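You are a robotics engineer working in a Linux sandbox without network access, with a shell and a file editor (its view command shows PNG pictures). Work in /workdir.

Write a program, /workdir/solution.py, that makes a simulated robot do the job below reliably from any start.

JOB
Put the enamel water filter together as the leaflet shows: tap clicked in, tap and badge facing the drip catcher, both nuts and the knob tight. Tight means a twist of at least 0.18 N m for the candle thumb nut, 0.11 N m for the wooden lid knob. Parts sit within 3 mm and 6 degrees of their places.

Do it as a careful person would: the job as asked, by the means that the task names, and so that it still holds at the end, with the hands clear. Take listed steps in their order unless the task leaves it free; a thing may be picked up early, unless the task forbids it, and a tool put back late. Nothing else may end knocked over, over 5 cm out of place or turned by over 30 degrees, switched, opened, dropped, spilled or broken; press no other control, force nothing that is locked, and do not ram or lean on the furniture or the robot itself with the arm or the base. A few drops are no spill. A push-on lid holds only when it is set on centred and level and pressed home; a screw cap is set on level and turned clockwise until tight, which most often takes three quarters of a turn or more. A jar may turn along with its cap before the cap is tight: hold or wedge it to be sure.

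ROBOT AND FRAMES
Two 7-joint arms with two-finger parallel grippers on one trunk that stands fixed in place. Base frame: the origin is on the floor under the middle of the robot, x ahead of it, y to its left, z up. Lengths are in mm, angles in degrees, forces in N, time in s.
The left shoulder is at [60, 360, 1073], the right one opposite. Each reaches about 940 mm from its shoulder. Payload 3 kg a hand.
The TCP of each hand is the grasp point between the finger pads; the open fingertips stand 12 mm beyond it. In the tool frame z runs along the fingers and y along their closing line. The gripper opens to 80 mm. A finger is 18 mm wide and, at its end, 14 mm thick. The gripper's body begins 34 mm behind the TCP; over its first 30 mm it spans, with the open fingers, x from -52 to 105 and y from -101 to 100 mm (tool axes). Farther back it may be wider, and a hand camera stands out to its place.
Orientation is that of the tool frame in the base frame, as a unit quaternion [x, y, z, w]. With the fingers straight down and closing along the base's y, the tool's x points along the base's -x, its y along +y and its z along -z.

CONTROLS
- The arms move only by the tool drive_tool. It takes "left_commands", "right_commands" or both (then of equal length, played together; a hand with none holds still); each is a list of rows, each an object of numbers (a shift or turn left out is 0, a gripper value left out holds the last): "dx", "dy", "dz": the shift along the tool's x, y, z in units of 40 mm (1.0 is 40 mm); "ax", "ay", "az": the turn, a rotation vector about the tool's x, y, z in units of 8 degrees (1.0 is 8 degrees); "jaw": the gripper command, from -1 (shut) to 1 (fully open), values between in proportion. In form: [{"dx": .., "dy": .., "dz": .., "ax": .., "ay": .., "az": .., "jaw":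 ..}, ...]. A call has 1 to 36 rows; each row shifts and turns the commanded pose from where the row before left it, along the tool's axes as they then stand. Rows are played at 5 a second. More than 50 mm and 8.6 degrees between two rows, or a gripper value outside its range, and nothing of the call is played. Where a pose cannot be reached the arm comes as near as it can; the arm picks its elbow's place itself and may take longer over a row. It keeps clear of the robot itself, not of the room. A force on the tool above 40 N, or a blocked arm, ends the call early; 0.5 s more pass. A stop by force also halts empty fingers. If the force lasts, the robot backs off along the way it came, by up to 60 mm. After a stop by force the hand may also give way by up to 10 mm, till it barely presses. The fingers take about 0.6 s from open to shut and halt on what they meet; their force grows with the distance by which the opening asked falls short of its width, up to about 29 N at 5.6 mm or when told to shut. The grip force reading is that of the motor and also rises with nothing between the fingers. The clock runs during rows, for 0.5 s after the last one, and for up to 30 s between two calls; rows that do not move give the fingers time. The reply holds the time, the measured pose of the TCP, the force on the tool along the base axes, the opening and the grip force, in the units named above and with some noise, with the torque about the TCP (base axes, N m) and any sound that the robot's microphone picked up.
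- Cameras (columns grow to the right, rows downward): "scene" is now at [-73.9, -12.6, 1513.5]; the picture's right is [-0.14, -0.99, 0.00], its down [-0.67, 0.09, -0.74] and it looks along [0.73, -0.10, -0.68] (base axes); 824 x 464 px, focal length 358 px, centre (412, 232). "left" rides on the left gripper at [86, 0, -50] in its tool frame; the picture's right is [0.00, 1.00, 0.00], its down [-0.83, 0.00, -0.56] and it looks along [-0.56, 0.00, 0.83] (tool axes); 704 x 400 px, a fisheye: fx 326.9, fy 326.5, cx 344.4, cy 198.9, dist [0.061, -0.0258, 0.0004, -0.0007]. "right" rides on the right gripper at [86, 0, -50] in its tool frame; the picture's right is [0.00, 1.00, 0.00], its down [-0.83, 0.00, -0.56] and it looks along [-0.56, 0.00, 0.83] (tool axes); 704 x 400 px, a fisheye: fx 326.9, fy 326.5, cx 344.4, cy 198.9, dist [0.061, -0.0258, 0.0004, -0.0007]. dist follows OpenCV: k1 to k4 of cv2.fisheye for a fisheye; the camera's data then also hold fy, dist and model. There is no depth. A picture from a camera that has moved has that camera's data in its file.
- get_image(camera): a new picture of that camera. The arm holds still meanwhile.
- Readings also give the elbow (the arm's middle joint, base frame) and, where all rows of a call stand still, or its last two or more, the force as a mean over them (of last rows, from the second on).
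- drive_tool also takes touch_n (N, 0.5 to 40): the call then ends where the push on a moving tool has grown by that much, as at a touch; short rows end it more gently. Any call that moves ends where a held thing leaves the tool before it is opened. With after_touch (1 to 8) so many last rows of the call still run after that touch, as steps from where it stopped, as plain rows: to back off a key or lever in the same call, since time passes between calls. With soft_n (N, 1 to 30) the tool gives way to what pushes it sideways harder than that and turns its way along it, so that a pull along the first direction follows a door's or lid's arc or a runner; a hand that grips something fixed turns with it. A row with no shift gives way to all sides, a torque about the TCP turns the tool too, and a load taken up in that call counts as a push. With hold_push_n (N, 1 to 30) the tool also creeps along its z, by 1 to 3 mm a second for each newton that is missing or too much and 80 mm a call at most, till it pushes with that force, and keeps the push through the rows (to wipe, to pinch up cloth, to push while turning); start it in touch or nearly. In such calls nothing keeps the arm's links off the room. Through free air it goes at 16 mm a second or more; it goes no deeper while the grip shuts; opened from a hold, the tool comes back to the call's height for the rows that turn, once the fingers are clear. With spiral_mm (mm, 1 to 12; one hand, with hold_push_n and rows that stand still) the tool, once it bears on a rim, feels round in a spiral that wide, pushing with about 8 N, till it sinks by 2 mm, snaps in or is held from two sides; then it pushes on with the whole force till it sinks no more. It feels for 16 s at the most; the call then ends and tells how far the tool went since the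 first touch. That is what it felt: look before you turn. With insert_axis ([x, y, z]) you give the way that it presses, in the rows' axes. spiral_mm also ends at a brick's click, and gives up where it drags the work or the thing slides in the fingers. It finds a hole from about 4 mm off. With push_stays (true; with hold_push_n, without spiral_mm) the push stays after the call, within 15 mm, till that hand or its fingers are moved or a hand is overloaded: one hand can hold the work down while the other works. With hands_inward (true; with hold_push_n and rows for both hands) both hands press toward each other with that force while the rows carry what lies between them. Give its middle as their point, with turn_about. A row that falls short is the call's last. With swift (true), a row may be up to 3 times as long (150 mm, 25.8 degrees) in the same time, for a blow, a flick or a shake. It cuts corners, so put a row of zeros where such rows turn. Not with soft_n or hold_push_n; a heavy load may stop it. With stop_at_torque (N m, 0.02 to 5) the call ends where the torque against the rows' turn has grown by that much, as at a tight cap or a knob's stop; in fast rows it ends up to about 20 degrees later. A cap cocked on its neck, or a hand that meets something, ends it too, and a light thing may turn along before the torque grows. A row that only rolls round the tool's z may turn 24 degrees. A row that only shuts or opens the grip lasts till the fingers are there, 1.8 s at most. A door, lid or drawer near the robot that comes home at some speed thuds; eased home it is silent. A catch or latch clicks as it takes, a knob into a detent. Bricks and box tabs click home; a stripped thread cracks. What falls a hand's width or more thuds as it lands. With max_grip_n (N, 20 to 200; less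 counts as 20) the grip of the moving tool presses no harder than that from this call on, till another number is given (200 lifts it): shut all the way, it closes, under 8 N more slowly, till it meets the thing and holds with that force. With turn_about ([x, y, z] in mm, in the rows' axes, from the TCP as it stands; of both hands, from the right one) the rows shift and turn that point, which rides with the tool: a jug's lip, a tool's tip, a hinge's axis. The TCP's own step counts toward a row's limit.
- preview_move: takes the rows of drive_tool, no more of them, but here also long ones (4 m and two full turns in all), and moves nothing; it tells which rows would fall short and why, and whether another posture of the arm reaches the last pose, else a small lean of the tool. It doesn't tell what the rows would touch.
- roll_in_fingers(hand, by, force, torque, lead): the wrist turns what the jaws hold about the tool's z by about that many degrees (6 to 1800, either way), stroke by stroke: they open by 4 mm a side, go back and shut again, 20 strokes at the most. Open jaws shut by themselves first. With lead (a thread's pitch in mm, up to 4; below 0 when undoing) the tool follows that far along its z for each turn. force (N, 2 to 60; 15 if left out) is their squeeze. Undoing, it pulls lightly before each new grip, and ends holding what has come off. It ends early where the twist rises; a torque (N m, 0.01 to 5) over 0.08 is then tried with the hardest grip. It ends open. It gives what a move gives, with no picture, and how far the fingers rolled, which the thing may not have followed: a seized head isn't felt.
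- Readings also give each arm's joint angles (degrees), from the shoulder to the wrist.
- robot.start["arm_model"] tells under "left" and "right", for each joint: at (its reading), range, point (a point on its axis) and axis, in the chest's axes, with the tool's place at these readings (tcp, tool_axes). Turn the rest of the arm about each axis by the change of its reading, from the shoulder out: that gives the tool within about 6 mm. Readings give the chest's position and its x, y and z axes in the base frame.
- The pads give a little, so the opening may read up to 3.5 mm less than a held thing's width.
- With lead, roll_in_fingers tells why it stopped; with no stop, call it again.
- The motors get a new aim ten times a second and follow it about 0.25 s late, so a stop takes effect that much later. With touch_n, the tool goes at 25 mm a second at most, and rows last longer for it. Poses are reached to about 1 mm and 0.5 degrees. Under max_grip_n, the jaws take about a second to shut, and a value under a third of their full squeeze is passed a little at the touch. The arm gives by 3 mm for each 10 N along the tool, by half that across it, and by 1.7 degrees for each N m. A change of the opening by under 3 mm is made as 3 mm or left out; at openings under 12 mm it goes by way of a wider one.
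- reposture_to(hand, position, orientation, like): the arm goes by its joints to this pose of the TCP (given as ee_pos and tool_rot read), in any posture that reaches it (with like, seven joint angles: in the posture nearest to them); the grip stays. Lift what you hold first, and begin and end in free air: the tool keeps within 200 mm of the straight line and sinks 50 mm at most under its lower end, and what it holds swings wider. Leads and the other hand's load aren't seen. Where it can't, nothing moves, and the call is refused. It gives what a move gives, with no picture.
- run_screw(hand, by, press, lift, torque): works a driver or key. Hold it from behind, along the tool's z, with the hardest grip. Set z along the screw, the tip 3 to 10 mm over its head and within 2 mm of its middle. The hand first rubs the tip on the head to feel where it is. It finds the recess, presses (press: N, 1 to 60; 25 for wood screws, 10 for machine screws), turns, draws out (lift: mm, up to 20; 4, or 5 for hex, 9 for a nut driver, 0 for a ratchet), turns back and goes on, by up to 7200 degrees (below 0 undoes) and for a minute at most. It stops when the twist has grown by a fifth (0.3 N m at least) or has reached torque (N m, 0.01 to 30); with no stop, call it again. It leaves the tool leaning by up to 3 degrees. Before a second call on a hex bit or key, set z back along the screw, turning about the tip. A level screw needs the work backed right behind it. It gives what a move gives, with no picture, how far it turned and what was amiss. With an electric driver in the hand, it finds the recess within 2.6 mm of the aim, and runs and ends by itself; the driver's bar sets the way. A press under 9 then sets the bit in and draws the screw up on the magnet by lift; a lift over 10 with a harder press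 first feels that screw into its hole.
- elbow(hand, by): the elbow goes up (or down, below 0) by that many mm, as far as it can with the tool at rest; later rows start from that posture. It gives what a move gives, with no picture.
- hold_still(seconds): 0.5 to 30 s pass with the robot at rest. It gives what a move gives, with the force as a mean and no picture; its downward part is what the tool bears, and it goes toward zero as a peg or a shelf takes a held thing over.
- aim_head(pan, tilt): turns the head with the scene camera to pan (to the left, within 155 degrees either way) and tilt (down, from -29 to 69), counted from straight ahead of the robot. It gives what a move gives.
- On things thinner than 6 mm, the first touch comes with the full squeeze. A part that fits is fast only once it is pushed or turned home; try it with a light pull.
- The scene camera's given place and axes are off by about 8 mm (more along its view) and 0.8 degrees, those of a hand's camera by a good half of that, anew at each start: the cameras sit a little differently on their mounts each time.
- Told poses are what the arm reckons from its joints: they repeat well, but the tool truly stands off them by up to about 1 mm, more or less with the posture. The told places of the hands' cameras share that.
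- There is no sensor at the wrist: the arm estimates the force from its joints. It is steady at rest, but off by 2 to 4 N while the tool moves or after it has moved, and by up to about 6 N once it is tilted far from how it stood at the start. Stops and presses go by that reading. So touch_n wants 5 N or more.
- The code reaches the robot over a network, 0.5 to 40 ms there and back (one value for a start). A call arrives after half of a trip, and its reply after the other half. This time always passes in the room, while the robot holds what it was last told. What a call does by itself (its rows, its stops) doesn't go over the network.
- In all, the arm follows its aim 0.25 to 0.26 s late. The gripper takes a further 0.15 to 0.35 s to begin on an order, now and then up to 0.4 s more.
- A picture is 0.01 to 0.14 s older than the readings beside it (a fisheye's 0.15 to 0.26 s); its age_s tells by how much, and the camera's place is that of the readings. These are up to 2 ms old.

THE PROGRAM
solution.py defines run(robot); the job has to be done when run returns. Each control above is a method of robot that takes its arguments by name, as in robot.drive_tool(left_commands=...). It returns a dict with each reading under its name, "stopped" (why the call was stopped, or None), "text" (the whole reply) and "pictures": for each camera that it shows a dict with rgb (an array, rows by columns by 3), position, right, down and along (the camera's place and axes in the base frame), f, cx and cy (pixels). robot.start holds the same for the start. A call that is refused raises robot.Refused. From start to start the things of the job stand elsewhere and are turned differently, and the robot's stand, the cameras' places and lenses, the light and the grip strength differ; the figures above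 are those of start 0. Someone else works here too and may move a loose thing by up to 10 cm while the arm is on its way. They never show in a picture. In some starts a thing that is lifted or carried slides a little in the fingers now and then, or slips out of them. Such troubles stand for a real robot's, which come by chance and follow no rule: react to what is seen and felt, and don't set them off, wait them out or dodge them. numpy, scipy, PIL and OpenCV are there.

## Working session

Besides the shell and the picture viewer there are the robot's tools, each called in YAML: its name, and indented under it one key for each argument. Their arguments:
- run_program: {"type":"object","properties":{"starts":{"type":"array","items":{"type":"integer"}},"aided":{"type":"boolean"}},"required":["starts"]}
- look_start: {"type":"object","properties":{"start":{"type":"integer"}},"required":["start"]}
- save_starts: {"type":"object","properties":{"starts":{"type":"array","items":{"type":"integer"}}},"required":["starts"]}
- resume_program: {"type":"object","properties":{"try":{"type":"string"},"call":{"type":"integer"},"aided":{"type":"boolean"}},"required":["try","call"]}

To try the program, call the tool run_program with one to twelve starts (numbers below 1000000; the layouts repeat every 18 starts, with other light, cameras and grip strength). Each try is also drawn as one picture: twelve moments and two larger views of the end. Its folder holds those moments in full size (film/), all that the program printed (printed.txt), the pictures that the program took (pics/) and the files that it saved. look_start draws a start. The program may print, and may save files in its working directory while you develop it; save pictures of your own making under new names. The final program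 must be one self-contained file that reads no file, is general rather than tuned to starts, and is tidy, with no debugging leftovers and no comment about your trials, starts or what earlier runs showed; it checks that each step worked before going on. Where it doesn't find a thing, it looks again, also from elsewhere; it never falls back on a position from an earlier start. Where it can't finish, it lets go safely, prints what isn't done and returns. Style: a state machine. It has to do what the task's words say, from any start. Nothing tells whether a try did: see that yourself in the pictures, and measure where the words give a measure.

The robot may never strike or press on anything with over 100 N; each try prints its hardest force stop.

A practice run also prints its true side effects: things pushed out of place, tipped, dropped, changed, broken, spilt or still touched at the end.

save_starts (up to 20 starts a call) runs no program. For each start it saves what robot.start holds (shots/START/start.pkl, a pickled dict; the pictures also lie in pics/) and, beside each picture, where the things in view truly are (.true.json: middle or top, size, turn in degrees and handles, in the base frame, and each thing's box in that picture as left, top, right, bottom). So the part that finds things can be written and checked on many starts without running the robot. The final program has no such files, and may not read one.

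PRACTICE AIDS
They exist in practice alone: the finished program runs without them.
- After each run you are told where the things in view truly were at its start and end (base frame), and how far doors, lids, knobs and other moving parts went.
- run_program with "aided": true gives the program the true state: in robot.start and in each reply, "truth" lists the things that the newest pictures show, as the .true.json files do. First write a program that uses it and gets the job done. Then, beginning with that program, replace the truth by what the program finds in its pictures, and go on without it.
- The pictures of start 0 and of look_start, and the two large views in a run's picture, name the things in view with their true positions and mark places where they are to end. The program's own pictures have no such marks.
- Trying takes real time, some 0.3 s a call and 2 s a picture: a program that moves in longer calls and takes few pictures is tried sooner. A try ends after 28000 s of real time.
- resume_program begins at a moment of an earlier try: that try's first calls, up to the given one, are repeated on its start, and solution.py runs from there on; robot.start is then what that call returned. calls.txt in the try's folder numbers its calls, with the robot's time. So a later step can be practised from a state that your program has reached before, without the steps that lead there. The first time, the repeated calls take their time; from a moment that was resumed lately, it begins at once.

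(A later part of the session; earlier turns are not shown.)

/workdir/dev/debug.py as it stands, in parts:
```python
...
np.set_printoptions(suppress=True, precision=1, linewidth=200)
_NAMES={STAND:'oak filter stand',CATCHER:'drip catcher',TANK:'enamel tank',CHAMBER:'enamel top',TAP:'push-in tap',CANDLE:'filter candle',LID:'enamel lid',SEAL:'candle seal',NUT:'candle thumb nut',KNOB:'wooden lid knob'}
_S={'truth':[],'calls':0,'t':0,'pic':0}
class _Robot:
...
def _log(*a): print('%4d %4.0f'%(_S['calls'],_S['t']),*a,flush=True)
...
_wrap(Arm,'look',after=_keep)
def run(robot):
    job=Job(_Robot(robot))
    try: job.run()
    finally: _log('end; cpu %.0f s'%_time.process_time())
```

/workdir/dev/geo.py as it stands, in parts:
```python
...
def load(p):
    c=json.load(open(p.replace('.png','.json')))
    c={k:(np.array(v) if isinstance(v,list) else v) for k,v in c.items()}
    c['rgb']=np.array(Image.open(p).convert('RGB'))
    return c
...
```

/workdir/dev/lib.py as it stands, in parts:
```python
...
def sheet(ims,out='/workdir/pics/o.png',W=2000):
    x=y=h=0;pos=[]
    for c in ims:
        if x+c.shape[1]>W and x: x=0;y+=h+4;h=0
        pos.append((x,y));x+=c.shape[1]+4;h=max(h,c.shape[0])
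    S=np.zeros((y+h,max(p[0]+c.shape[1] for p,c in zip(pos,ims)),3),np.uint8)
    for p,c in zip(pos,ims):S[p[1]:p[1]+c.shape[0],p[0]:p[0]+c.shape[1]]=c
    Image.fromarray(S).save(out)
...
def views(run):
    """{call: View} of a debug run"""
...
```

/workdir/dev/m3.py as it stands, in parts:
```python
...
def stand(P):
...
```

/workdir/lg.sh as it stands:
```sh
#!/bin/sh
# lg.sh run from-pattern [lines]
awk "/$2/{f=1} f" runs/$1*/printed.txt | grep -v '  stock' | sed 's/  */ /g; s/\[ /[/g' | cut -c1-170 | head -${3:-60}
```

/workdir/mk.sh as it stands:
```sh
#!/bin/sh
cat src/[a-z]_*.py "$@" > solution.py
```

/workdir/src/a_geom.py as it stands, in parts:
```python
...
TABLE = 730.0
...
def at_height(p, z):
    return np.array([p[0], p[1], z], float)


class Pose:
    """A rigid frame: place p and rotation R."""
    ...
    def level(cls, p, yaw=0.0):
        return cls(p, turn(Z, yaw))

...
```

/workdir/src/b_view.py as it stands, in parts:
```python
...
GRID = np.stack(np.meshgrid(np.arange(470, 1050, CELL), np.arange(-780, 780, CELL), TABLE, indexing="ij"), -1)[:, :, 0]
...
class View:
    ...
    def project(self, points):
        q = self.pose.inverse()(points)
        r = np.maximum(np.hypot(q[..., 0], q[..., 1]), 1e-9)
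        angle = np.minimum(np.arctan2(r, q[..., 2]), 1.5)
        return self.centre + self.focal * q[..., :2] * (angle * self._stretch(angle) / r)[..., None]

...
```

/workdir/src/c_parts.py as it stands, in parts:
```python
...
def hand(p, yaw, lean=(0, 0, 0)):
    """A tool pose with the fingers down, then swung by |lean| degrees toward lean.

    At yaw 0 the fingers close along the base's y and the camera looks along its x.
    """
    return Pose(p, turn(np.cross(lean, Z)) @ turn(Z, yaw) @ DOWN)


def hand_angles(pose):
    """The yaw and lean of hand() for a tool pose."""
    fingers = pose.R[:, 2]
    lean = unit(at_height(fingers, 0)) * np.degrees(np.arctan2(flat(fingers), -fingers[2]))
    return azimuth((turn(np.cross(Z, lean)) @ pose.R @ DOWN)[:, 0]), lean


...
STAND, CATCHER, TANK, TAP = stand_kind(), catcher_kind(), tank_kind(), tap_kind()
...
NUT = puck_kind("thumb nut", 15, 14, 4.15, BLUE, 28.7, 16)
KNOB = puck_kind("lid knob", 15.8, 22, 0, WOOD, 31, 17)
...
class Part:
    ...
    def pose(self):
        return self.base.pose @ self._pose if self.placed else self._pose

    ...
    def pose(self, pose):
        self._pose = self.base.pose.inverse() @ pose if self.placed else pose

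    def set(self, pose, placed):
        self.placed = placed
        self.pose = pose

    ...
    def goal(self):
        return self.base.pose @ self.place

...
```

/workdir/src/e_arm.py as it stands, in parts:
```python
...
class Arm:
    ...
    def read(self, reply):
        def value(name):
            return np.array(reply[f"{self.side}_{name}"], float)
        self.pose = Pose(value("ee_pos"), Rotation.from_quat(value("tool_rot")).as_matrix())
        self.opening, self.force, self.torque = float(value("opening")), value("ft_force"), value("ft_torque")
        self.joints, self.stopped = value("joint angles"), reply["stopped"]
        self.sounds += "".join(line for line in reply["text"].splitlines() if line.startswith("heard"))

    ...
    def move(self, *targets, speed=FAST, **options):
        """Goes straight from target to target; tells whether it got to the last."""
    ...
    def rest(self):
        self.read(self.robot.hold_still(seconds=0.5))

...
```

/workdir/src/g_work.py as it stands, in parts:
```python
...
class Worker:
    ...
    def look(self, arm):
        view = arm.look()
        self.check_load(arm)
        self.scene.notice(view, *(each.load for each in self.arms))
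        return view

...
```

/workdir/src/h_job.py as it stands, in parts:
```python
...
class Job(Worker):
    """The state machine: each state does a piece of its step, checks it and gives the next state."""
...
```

```bash
cd /workdir; ./lg.sh 036 place_seals 400 | grep -v 'see top ch' | awk 'NR>8' | cut -c1-130 | head -125
```

```text
 244 407 see candle seal 60/60 [752.5 -481.4 730.6] err [-0.5 -0.4 0.6]
 248 414 see candle seal 60/60 [752.4 -480.9 730.7] err [-0.6 0.1 0.7]
 257 429 hold candle seal True 35/39 [-1.6 -0.3 -1. ] [0.2 0.1 -0.1] err [-0.1 0.7 -0.7] tilt 1
 263 434 hold candle seal True 38/39 [-2. -0. -0.9] [-0. -0.3 -0.1] err [0.2 1. -0.6] tilt 1
 265 443 lowered to -1.3 above [709.2 -79.9 1000.7] F [0.2 0.7 0. ] open 30.2
 270 450 == place_candles
 270 450 plan filter candle 5.7 right [733. -211. 798.] yaw 75 lean 0 -> [708. -0. 998.] yaw 92 lean 0
 274 458 see filter candle 78/80 [732.9 -210.4 730.4] err [-0.1 -0.4 0.4]
 278 465 see filter candle 77/80 [733.1 -210. 730.5] err [0.1 0. 0.5]
 287 479 hold filter candle True 65/66 [-1.1 0. -0.3] [-0.2 0.1 0. ] err [-0.1 -0.7 0.2]
 293 484 hold filter candle True 67/67 [-1.2 -0. -0.3] [-0.3 0.1 0. ] err [-0.2 -0.8 0.4]
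 297 487 hold filter candle True 66/67 [-1.2 -0.1 -0.3] [-0.3 0.1 0. ] err [0.3 -0.4 0. ] tilt 1
 302 510 lowered to 0.4 above [709.8 3.5 998.3] F [0.5 -0.7 -0.7] open 44.4
 307 519 see filter candle 63/81 [710.6 3.9 929.8] tilt 0.9 err [0.5 -0.6 -0.2]
 307 519 confirm filter candle True
 307 519 plan filter candle 3.5 right [592. -250. 798.] yaw 90 lean 0 -> [710. -78. 998.] yaw 92 lean 0
 311 527 see filter candle 76/80 [591.4 -249.3 730.2] err [-0.6 -0.3 0.2]
 315 534 see filter candle 76/80 [591.7 -249.5 730.3] err [-0.3 -0.5 0.3]
 324 548 hold filter candle True 68/68 [0.4 -0. 0.4] [0. 0.2 -0.2] err [-0.3 -0.4 0.5]
 328 551 hold filter candle True 67/68 [0.4 0. 0.5] [-0.1 0.2 -0.2] err [-0.4 -0.2 0.3] tilt 1
 332 573 lowered to 0.2 above [712.3 -73.3 998.9] F [-0.6 -0.8 7.1] open 44.6
 337 582 see filter candle 67/81 [713.4 -74. 929.5] tilt 0.1 err [1.4 -0.9 -0.5]
 337 582 confirm filter candle True
 337 582 == fit_nuts
 337 582 plan thumb nut 3.9 right [620. -171. 746.] yaw 75 lean 0 -> [708. -0. 1025.] yaw 62 lean 0
 341 590 see thumb nut 59/60 [619.1 -171.1 730.7] err [0.1 -0.1 0.7]
 345 597 see thumb nut 57/60 [619.2 -171. 730.8] err [0.2 0. 0.8]
 354 612 hold thumb nut True 41/46 [0.7 -0.1 -0.3] [0.2 0. -0.2] err [-0.4 -1.2 0.6]
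 360 616 hold thumb nut True 42/46 [0.7 -0.1 -0.3] [0.2 -0.4 -0.2] err [-0. -0.2 0.7]
 363 618 hold thumb nut True 41/46 [0.6 0.1 -0.5] [0.2 -0.6 -0.2] err [0.2 -0.2 0.4]
 367 626 lowered to 0.5 above [709.6 5.2 1025.8] F [0.4 -0.6 7.2] open 29.0
 368 629 stroke True roll -133 [709.7 4.7 1025.1] F [-0.4 -3.3 12.1] Mz 0.12
 378 661 stroke False roll 99 [709.1 4.4 1023.6] F [-0.8 -1.6 1.1] Mz 0.19
 383 676 stroke True roll -130 [709.7 4.6 1023.8] F [-3.6 -2.1 13.9] Mz 0.21
 393 712 stroke True roll -140 [709.6 4.4 1022. ] F [-1. -1.5 11.7] Mz -0.01
 403 752 stroke True roll -130 [709.2 4.9 1020.9] F [0.2 -3.1 14.2] Mz 0.14
 413 789 stroke True roll -130 [709.7 4.8 1019.7] F [-3.3 -3.9 12.1] Mz 0.15
 423 826 stroke True roll -140 [710. 4.7 1019. ] F [-0.1 -3. 13.6] Mz 0.16
 433 863 stroke True roll -130 [710.5 4.3 1018.2] F [1.5 -4.1 15.4] Mz 0.11
 443 900 stroke False roll -24 [710.5 5.5 1016.9] F [0.2 -1.3 -0.2] Mz 0.20
 450 927 stroke False roll -49 [710.2 5. 1016.9] F [0.2 -0.1 1. ] Mz 0.16
 458 950 stroke False roll 107 [709.7 2.9 1017.3] F [-2.7 -5.7 0.6] Mz -0.13
 465 961 stroke False roll 129 [710.7 4.1 1017.1] F [0.4 1.6 1. ] Mz 0.27
 468 975 plan thumb nut 2.2 right [626. -449. 746.] yaw 0 lean 0 -> [710. -78. 1025.] yaw 62 lean 0
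 472 983 see thumb nut 60/60 [625.9 -448. 730.7] err [-0.1 -0. 0.7]
 476 990 see thumb nut 60/60 [625.8 -447.5 730.8] err [-0.2 0.5 0.8]
 485 1005 hold thumb nut True 36/43 [-0.2 -0.1 -1.5] [-0.2 -0.6 0.3] err [0.1 -1. 1.1]
 491 1010 hold thumb nut True 33/42 [-0.6 -0. -1.3] [-0.1 -1.1 0.3] err [0.6 -0.5 0.1]
 496 1018 lowered to 6.2 above [708.6 -75.3 1030.5] F [-0.7 -1.9 -1.5] open 28.1
 499 1020 hold thumb nut True 32/42 [-0.5 -0. -1. ] [0. -1.3 0.3] err [0. -0.3 0.1] tilt 1
 505 1025 hold thumb nut True 32/42 [-0.7 -0.1 -0.8] [0.1 -1.5 0.3] err [-0. -0.3 0.6] tilt 1
 511 1030 hold thumb nut True 35/44 [-0.5 -0.1 1.9] [0. -1.4 0.3] err [-0.1 -0.9 -0. ] tilt 1
 515 1036 lowered to 6.1 above [710.5 -75.1 1033.6] F [0.7 -1. 0.6] open 28.1
 518 1038 hold thumb nut True 34/44 [-0.5 0.1 1.6] [0.1 -1.5 0.3] err [0.6 -0.6 0.2] tilt 1
 523 1042 hold thumb nut True 36/44 [-0.4 -0.1 1.6] [0. -1.4 0.3] err [0.6 -0.8 0.4] tilt 1
 525 1046 lowered to 4.5 above [706.2 -74.6 1031.7] F [-1.1 0.1 0.1] open 28.1
 528 1049 hold thumb nut True 35/45 [-0.5 -0.1 1.7] [0. -1.3 0.3] err [0.4 -0.3 1.1] tilt 1
 534 1054 hold thumb nut True 36/44 [-0.4 0. 1.8] [0.1 -1.3 0.3] err [0.3 -0.8 0.7] tilt 1
 538 1060 lowered to 6.1 above [708.2 -73. 1033.4] F [-0.9 -1.3 -0.4] open 28.1
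 541 1062 hold thumb nut True 35/44 [-0.5 0. 1.6] [0.1 -1.3 0.3] err [0.4 -0.7 0.8] tilt 1
 547 1067 hold thumb nut True 36/44 [-0.4 -0. 1.6] [0.2 -1.3 0.3] err [-0. -0.3 1. ] tilt 1
 552 1074 lowered to 6.1 above [707.8 -76.3 1033.4] F [-0.8 -1.9 1. ] open 28.1
fit_nuts: the thumb nut does not go down into its place
 553 1075 == recover
 557 1085 hold thumb nut True 45/45 [-0.7 -0.2 1.9] [0.1 -0.9 0.3] err [0.2 0.2 0.4] tilt 1
 559 1092 lowered to 0.3 above [625.8 -447.8 748.2] F [1.3 -0.7 -0.8] open 28.1
 563 1096 see thumb nut 60/60 [626.3 -448.3 730.8] err [0.3 -0.3 0.8]
 563 1096 == take_stock
 585 1123 == place_stand
 585 1123 == place_catcher
 585 1123 == place_tank
 585 1123 == fit_tap
 585 1123 == place_chamber
 585 1123 == place_seals
 585 1123 == place_candles
 585 1123 == fit_nuts
 585 1123 plan thumb nut 2.2 right [626. -449. 746.] yaw 0 lean 0 -> [710. -79. 1025.] yaw 62 lean 0
 589 1128 see thumb nut 60/60 [626. -448. 730.7] err [0. 0. 0.7]
 593 1136 see thumb nut 59/60 [626.1 -447.6 730.7] err [0.1 0.4 0.7]
 602 1151 hold thumb nut True 42/48 [0.3 -0.3 5.9] [-0.2 -0.1 -0.1] err [-0.4 -0.8 1.4]
 608 1156 hold thumb nut True 42/48 [0.2 -0. 6. ] [-0.2 -0.3 -0.1] err [-0.3 -0.9 0.6]
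 613 1163 lowered to 7.3 above [708.7 -74. 1038.4] F [0.6 0.3 -0.2] open 27.6
 616 1165 hold thumb nut True 41/48 [-0.1 -0.2 6.2] [-0.1 -0.5 -0.1] err [-0.3 -0.8 0.5]
 621 1172 lowered to 6.6 above [710.6 -74.4 1038.3] F [1.1 0.3 -0.8] open 27.6
 624 1174 hold thumb nut True 43/48 [0.2 -0. 6.2] [-0.1 -0.4 -0.1] err [-0.5 -0.7 1. ]
 630 1179 hold thumb nut True 44/48 [0.1 0. 6.1] [-0.1 -0.4 -0.1] err [-0.6 -0.8 1.1] tilt 1
 634 1182 hold thumb nut True 43/48 [0.1 0. 6.1] [-0.2 -0.5 -0.1] err [-0.5 -0.7 1.2]
 636 1187 lowered to 5.1 above [706.3 -74.3 1036.8] F [1.2 0.2 -0.9] open 27.6
 639 1189 hold thumb nut True 43/48 [0.2 -0.1 6. ] [-0.3 -0.4 -0.1] err [-0.8 -1.2 0.8]
 642 1191 hold thumb nut True 44/48 [0.2 -0.1 6. ] [-0.3 -0.3 -0.1] err [-0.4 -1.6 0.9]
 644 1196 lowered to 6.7 above [709. -72.7 1038.3] F [1.1 -1. -0.6] open 27.6
 647 1198 hold thumb nut True 41/48 [0. -0.1 6. ] [-0.3 -0.5 -0.1] err [-0.2 -1.2 1.4]
 651 1201 hold thumb nut True 42/48 [0.1 -0.1 5.9] [-0.4 -0.4 -0.1] err [-0.5 -1.5 1.5]
 656 1208 lowered to 6.7 above [709. -75.8 1038.3] F [-1.8 0.6 -0.5] open 27.6
fit_nuts: the thumb nut does not go down into its place
 657 1209 == recover
 661 1218 hold thumb nut True 48/48 [-0.4 -0. 6.6] [-0.2 -0.3 -0.1] err [-0. -0.2 0. ] tilt 1
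 663 1225 lowered to 0.3 above [626.4 -449.4 752.9] F [-1.8 -0.4 2.8] open 27.6
 667 1230 see thumb nut 60/60 [626.6 -449.8 730.7] err [-0.4 0.2 0.7]
 667 1230 == take_stock
 689 1256 == place_stand
 689 1256 == place_catcher
 689 1256 == place_tank
 689 1256 == fit_tap
 689 1256 == place_chamber
 689 1256 == place_seals
 689 1256 == place_candles
 689 1256 == fit_nuts
 689 1256 plan thumb nut 2.2 right [627. -451. 746.] yaw 0 lean 0 -> [710. -78. 1025.] yaw 62 lean 0
 693 1262 see thumb nut 60/60 [626.5 -449.8 730.5] err [-0.5 0.2 0.5]
 697 1269 see thumb nut 60/60 [626.5 -449.5 730.6] err [-0.5 0.5 0.6]
 706 1284 hold thumb nut True 37/43 [0.2 -0.2 -1.8] [-0.1 0.1 0.1] err [0.5 -0.8 1.3]
 711 1288 hold thumb nut True 32/42 [-0.1 -0. -1.5] [-0. -0.4 0.1] err [0.6 -0.8 0.4]
 716 1296 lowered to 6.1 above [708.8 -74.9 1030.3] F [-0.6 -1.8 0. ] open 28.1
 719 1298 hold thumb nut True 36/42 [-0.1 -0. -1.1] [0.1 -0.6 0.1] err [-0.1 -0.6 0.3]
 724 1305 lowered to 6.4 above [710.3 -74. 1030.6] F [1.3 -1.1 -0.7] open 28.1
 727 1307 hold thumb nut True 36/43 [-0.1 -0.1 -1.3] [0.2 -0.6 0.1] err [0.3 -0.2 0.6] tilt 1
 733 1312 hold thumb nut True 37/43 [-0. -0.2 -1.2] [0.1 -0.7 0.1] err [0.5 -0. -0.1] tilt 1
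 738 1319 lowered to 4.5 above [706.1 -74.3 1028.7] F [-0.2 -0.6 0.5] open 28.1
 741 1321 hold thumb nut True 35/43 [-0.2 -0.1 -1.3] [0.2 -0.7 0.1] err [0.6 -0.3 0.1] tilt 1
 747 1326 hold thumb nut True 37/42 [-0.2 -0.1 -1.1] [0.2 -0.8 0.1] err [0.6 -0.8 0.2] tilt 1
 752 1335 lowered to 5.3 above [707.6 -73.2 1029.7] F [-0.3 -0.5 -0.6] open 28.1
 755 1337 hold thumb nut True 36/43 [-0. -0.2 -1.1] [0.2 -0.7 0.1] err [0.4 -0.7 0.2] tilt 1
 759 1340 hold thumb nut True 38/44 [-0.1 -0.3 -1.3] [0.2 -0.7 0.1] err [0.1 -0.7 0.4] tilt 1
 763 1346 lowered to 6.2 above [708.7 -76. 1030.4] F [-1.2 -0.7 -0.4] open 28.1
```

```bash
cd /workdir/dev && cat > hist.py <<'E'
import sys,glob,pickle
d=glob.glob('/workdir/runs/%s*'%sys.argv[1])[0]; last={}
N={'oak':'stand','enamel tank':'tank','enamel top':'cham','enamel lid':'lid'}
with open(d+'/views.pkl','rb') as f:
    while True:
        try: m=pickle.load(f)
        except EOFError: break
        ch=[]
        for t in m['truth']:
            for k,n in N.items():
                if t['name'].startswith(k):
                    s=(*map(int,t['centre']),int(t['yaw']+90))
                    if last.get(n)!=s and m['call']>int(sys.argv[2]): ch.append('%s %s'%(n,s))
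                    last[n]=s
        if ch: print(m['call'],*ch)
E
python3 hist.py 036 200 | head -70; cd ..;  ./lg.sh 036 ' 763 ' 400 | grep -v 'see top ch\|hold\|== pl\|see thumb' | cut -c1-130 | head -50
```

```text
205 cham (708, -38, 966, 2)
270 tank (708, -38, 856, 0) cham (708, -39, 966, 2)
278 tank (710, -36, 856, 1) cham (711, -35, 966, 1)
287 cham (710, -34, 966, 1)
472 tank (708, -36, 856, -4) cham (707, -35, 966, -3)
961 tank (710, -35, 856, -3) cham (709, -35, 966, 4)
980 lid (712, -36, 1066, 225)
986 lid (708, -35, 1062, 225)
992 lid (709, -36, 1063, 225)
1001 cham (709, -35, 966, 3) lid (707, -35, 1044, 225)
1036 lid (710, -36, 1059, 225)
1042 lid (711, -37, 1072, 225)
1046 lid (758, -310, 755, 238)
1051 lid (756, -311, 755, 238)
1061 lid (757, -310, 755, 250)
1066 lid (756, -311, 755, 250)
 763 1346 lowered to 6.2 above [708.7 -76. 1030.4] F [-1.2 -0.7 -0.4] open 28.1
fit_nuts: the thumb nut does not go down into its place
 764 1348 == recover
 770 1364 lowered to 0.3 above [625.2 -449.5 745.2] F [-0.5 -0.5 -0.6] open 28.1
 774 1369 == take_stock
 796 1394 == fit_tap
 796 1394 == fit_nuts
 796 1394 plan thumb nut 2.2 right [625. -451. 746.] yaw 0 lean 0 -> [710. -78. 1025.] yaw 62 lean 0
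 823 1435 lowered to 6.1 above [708.6 -75.1 1030.8] F [0.3 -0.8 -1.1] open 28.1
 843 1454 lowered to 6.0 above [710.3 -74.3 1030.9] F [-0.3 -2. 1.1] open 28.1
 860 1471 lowered to 0.2 above [706.6 -75.4 1025. ] F [-1.4 -1.5 6.6] open 28.1
 861 1474 stroke True roll -137 [706.8 -74.6 1024.5] F [-3.3 -0.6 12.6] Mz 0.25
 871 1512 stroke True roll -130 [707. -75. 1023.1] F [-1.3 -1.7 12. ] Mz 0.13
 881 1549 stroke True roll -140 [706.9 -75. 1021.7] F [0.5 -1. 11.2] Mz 0.00
 891 1586 stroke True roll -130 [707.7 -75.3 1020.6] F [1.4 -3.4 13.2] Mz 0.11
 901 1624 stroke True roll -140 [707.6 -77.5 1019.9] F [-4.4 -6.4 13.3] Mz 0.19
 911 1663 stroke True roll -140 [707.9 -75.6 1019.2] F [-2. -2.4 13.4] Mz 0.07
 921 1700 stroke True roll -130 [707.5 -77. 1017.7] F [-3.1 -4.8 12.3] Mz -0.04
 931 1740 stroke True roll -140 [707.3 -77.2 1016.6] F [-3.5 -7.9 14.2] Mz 0.02
 941 1775 stroke False roll 52 [707.6 -72. 1015.1] F [1.4 -0.8 0.1] Mz 0.05
 948 1790 stroke False roll 106 [707.6 -74.5 1015.9] F [-0.6 -0.9 -2.1] Mz 0.24
 955 1800 stroke False roll 131 [707.3 -75.3 1017.9] F [2.5 -2.8 -0.1] Mz -0.08
 961 1817 plan lid 2.0 left [799. 433. 770.] yaw 0 lean 10 -> [709. -35. 1059.] yaw -43 lean 10
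 966 1825 see lid 60/60 [798.7 433.1 730.1] err [-0.3 0.1 0.6]
 970 1832 see lid 32/44 [798.9 433.1 730.1] err [-0.1 0.1 0.6]
 996 1867 lowered to -0.3 above [707.6 -34.9 1058.9] F [-1. 2.8 5.6] open 23.5
1001 1874 see lid 57/59 [707.8 -35. 1019. ] tilt 0.1 err [0.7 0.1 0.5]
1001 1874 confirm lid True
1001 1874 == fit_knob
1001 1874 plan lid knob 2.1 right [755. -313. 747.] yaw 0 lean 0 -> [708. -35. 1080.] yaw -13 lean 0
1006 1883 see lid knob 48/48 [754.3 -311.1 730.9] err [-0.7 -0.1 0.9]
1010 1890 see lid knob 48/48 [753.9 -311.2 730.6] err [-1.1 -0.2 0.6]
1018 1904 see lid 47/47 [707.8 -35.6 1019.5] err [0.8 -0.6 1. ]
1024 1908 see lid 43/43 [707.9 -35.5 1019.5] err [0.9 -0.5 1. ]
1029 1912 see lid 46/46 [707.9 -35.6 1019.3] err [0.9 -0.6 0.8]
1033 1919 lowered to 4.3 above [707.7 -35.5 1086.7] F [0.4 -0.2 -3.8] open 31.0
1036 1922 see lid 40/45 [710.1 -36.9 1033.2] err [0.1 -0.9 -0.3]
1042 1927 see lid 6/47 [707.8 -35.9 1019.1] err [-3.2 1.1 -27.4]
fit_knob: the lid is not where it was seen last
1042 1927 == recover
recover: the right hand stopped on its way: stopped in row 5 (right hand): the force on the tool changed by as much as was asked; 
recover: the right hand stopped on its way: stopped in row 3 (right hand): the force on the tool changed by as much as was asked; 
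recover: the right hand stopped on its way: stopped in row 4 (right hand): the force on the tool changed by as much as was asked; 
recover: the right hand stopped on its way: stopped in row 3 (right hand): the force on the tool changed by as much as was asked; 
recover: the right hand stopped on its way: stopped in row 3 (right hand): the force on the tool changed by as much as was asked; 
Not done: lid knob
1073 1965 end; cpu 65 s
```

```bash
cd /workdir/dev && cat > snap.py <<'E'
# snap.py run call  -> code that restores the job's state from the truth seen up to that call
import sys,glob,pickle,numpy as np
d=glob.glob('/workdir/runs/%s*'%sys.argv[1])[0]; lens={}; T={}
with open(d+'/views.pkl','rb') as f:
    while True:
        try: m=pickle.load(f)
        except EOFError: break
        if m['call']>int(sys.argv[2]): break
        lens[m['side']]=(m['mount'].round(2).tolist(),m['gains'].round(3).tolist()); busy=m['side']
        by={}
        for t in m['truth']: by.setdefault(t['name'],[]).append((list(t['centre']),t['yaw']))
        for n,L in by.items():
            old=T.get(n,[]); two=n in('candle seal','filter candle','candle thumb nut')
            if not two or len(L)==2 or not old: T[n]=L
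            elif len(old)==1: T[n]=L+[o for o in old if np.linalg.norm(np.subtract(o[0],L[0][0]))>20]
            else:
                k=int(np.argmin([np.linalg.norm(np.subtract(o[0],L[0][0])) for o in old])); old[k]=L[0]
print('_SNAP=%r'%dict(lens=lens,T=T,busy=busy,placed=sys.argv[3].split(',') if len(sys.argv)>3 else []))
E
cat > ../res.sh <<'E'
#!/bin/sh
# res.sh run call placed [experiment]
cd /workdir; python3 dev/snap.py $1 $2 $3 > /tmp/snap_.py; ./mk.sh dev/debug.py /tmp/snap_.py $4
E
chmod +x ../res.sh; python3 - <<'E'
s=open('debug.py').read(); a=s.index('def run(robot):')
s=s[:a]+'''def _restore(job):
    sc=job.scene; used={}
    for arm in job.arms:
        m,g=_SNAP['lens'][arm.side]; arm.lens.mount,arm.lens.gains=np.array(m),np.array(g,np.float32)
        if arm.side==_SNAP['busy']: job.busy=arm
    def true(p):
        L=[v for n,v in _SNAP['T'].items() if n.startswith(_NAMES[p.kind])][0]; L=sorted(L,key=lambda t:t[0][2])
        k=used[p.kind]=used.get(p.kind,-1)+1; c,y=L[min(k,len(L)-1)]
        return Pose.level(np.array(c)-Z*(42 if p.kind is TAP else p.kind.height/2),y+90)
    names=dict(catcher=sc.catcher,tank=sc.tank,tap=sc.tap,chamber=sc.chamber,s0=sc.seals[0],s1=sc.seals[1],c0=sc.candles[0],c1=sc.candles[1],n0=sc.nuts[0],n1=sc.nuts[1],lid=sc.lid,knob=sc.knob)
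    sc.stand.pose=true(sc.stand); job.target=sc.stand.pose; P=_SNAP['placed']
    if P and P[0].startswith('-'): P=list(names)[:list(names).index(P[0][1:])+1]
    for n,p in names.items():
        if n in P:
            p.set(Pose.level(at_height(true(p).p,p.goal.p[2]),[v for k,v in _SNAP['T'].items() if k.startswith(_NAMES[p.kind])][0][0][1]+90) if n in('tank','chamber','lid') else p.goal,True)
            if p.kind in (NUT,KNOB): job.tight.add(p)
        else: p.pose=true(p); p.pose=Pose(at_height(p.pose.p,TABLE),p.pose.R)
    c,y=_SNAP['T']['tap rest'][0]; sc.rest.pose=Pose.level(at_height(c,TABLE),y+90)@Pose([8,0,0])
    sc.bare=(GRID[...,0]>535)&(GRID[...,1]>-520)
def run(robot):
    r=_Robot(robot)
    if '_SNAP' in globals(): r.start=robot.hold_still(seconds=0.5)
    job=Job(r)
    try:
        if '_SNAP' in globals():
            _restore(job); first=[job.take_stock]; job.take_stock=lambda:(job.__dict__.pop('take_stock'),job.place_stand)[1]
        experiment(job) if 'experiment' in globals() else job.run()
    finally: _log('end; cpu %.0f s'%_time.process_time())
'''
open('debug.py','w').write(s)
E
cat > x1.py <<'E'
def experiment(job):
    L,R=job.arms
    L.move(hand([560,230,1000],-90,[0,-45,0]))
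    for yaw in (-90,0,90,180):
        R.move(hand([560,-130,930],yaw)); L.look(); print(R.pose.p,hand_angles(R.pose)[0],R.joints)
E
cd ..; ./mk.sh dev/debug.py dev/x1.py
```

```text
(no output)
```

run_program:
  starts: [3]

```text
start 3: the program ran to its end; ended at 20 s after 13 calls; force stops 0; side effects: none; picture: runs/037_start3/film.png
truly, at the start (base frame, mm): oak filter stand middle [749.0, -21.0, 767.0], turned -86.0 degrees; drip catcher middle [644.0, 161.0, 741.0], turned -108.0 degrees; enamel tank middle [867.0, 218.0, 790.0], turned -79.0 degrees; enamel top chamber middle [886.0, -240.0, 790.0], turned -1.0 degrees; candle seal middle [680.0, -347.0, 735.0], turned 58.0 degrees; filter candle middle [733.0, -210.0, 766.0], turned -129.0 degrees; candle seal middle [753.0, -481.0, 735.0], turned 164.0 degrees; filter candle middle [592.0, -249.0, 766.0], turned 36.0 degrees; enamel lid middle [799.0, 433.0, 755.0], turned 178.0 degrees; push-in tap middle [682.0, 292.0, 772.0], turned -95.0 degrees; candle thumb nut middle [619.0, -171.0, 737.0], turned -117.0 degrees; candle thumb nut middle [626.0, -448.0, 737.0], turned 77.0 degrees; wooden lid knob middle [755.0, -311.0, 741.0], turned 12.0 degrees; tap rest middle [674.0, 293.0, 742.0], turned -95.0 degrees
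truly, at the end (base frame, mm): oak filter stand middle [749.0, -21.0, 767.0], turned -86.0 degrees; drip catcher middle [644.0, 161.0, 741.0], turned -108.0 degrees; enamel tank middle [867.0, 218.0, 790.0], turned -79.0 degrees; enamel top chamber middle [886.0, -240.0, 790.0], turned -1.0 degrees; candle seal middle [680.0, -347.0, 735.0], turned 58.0 degrees; filter candle middle [733.0, -210.0, 766.0], turned -129.0 degrees; candle seal middle [753.0, -481.0, 735.0], turned 164.0 degrees; filter candle middle [592.0, -249.0, 766.0], turned 36.0 degrees; enamel lid middle [799.0, 433.0, 755.0], turned 178.0 degrees; push-in tap middle [682.0, 292.0, 772.0], turned -95.0 degrees; candle thumb nut middle [619.0, -171.0, 737.0], turned -117.0 degrees; candle thumb nut middle [626.0, -448.0, 737.0], turned 77.0 degrees; wooden lid knob middle [755.0, -311.0, 741.0], turned 12.0 degrees; tap rest middle [674.0, 293.0, 742.0], turned -95.0 degrees
[ 560.2 -129.7  929.8] -89.83791869503706 [ 10.9  11.8  13.9 126.3  -4.4  42.3 117.7]
[ 560.5 -130.1  929.8] -0.11459152082900122 [  2.3  12.5  22.6 126.2  -7.   42.5  29.7]
[ 560.4 -130.2  930. ] 90.16208130496294 [ -9.8  14.   34.9 126.1 -11.7  43.  -57.3]
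[ 559.9 -129.8  929.7] 179.77081718752441 [ -21.4   16.7   46.8  126.   -18.1   43.8 -142.4]
  13   20 end; cpu 0 s
```

```bash
cd /workdir/dev && cat > v15.py <<'E'
from lib import *
V=views('037'); ims=[]
for c,yaw in zip(V.calls,(-90,0,90,180)):
    v=V[c]; im=cv2.resize(v.rgb.astype(np.uint8),None,fx=2,fy=2,interpolation=cv2.INTER_CUBIC); P=hand([560,-130,930],yaw)
    for x in range(-150,151,25):
        for z in range(0,330,25):
            p=v.project(np.array([560+x,-130,930+z])); cv2.circle(im,tuple(np.round(p*2+.5).astype(int)),3 if x%100==0 and z%100==0 else 1,(255,0,0),-1)
    im=np.ascontiguousarray(im[::-1,::-1][:620,380:1060]); cv2.putText(im,str(yaw),(5,20),0,.7,(255,255,0),2); ims.append(im)
sheet(ims,W=1400)
E
python3 v15.py
```

```text
(no output)
```

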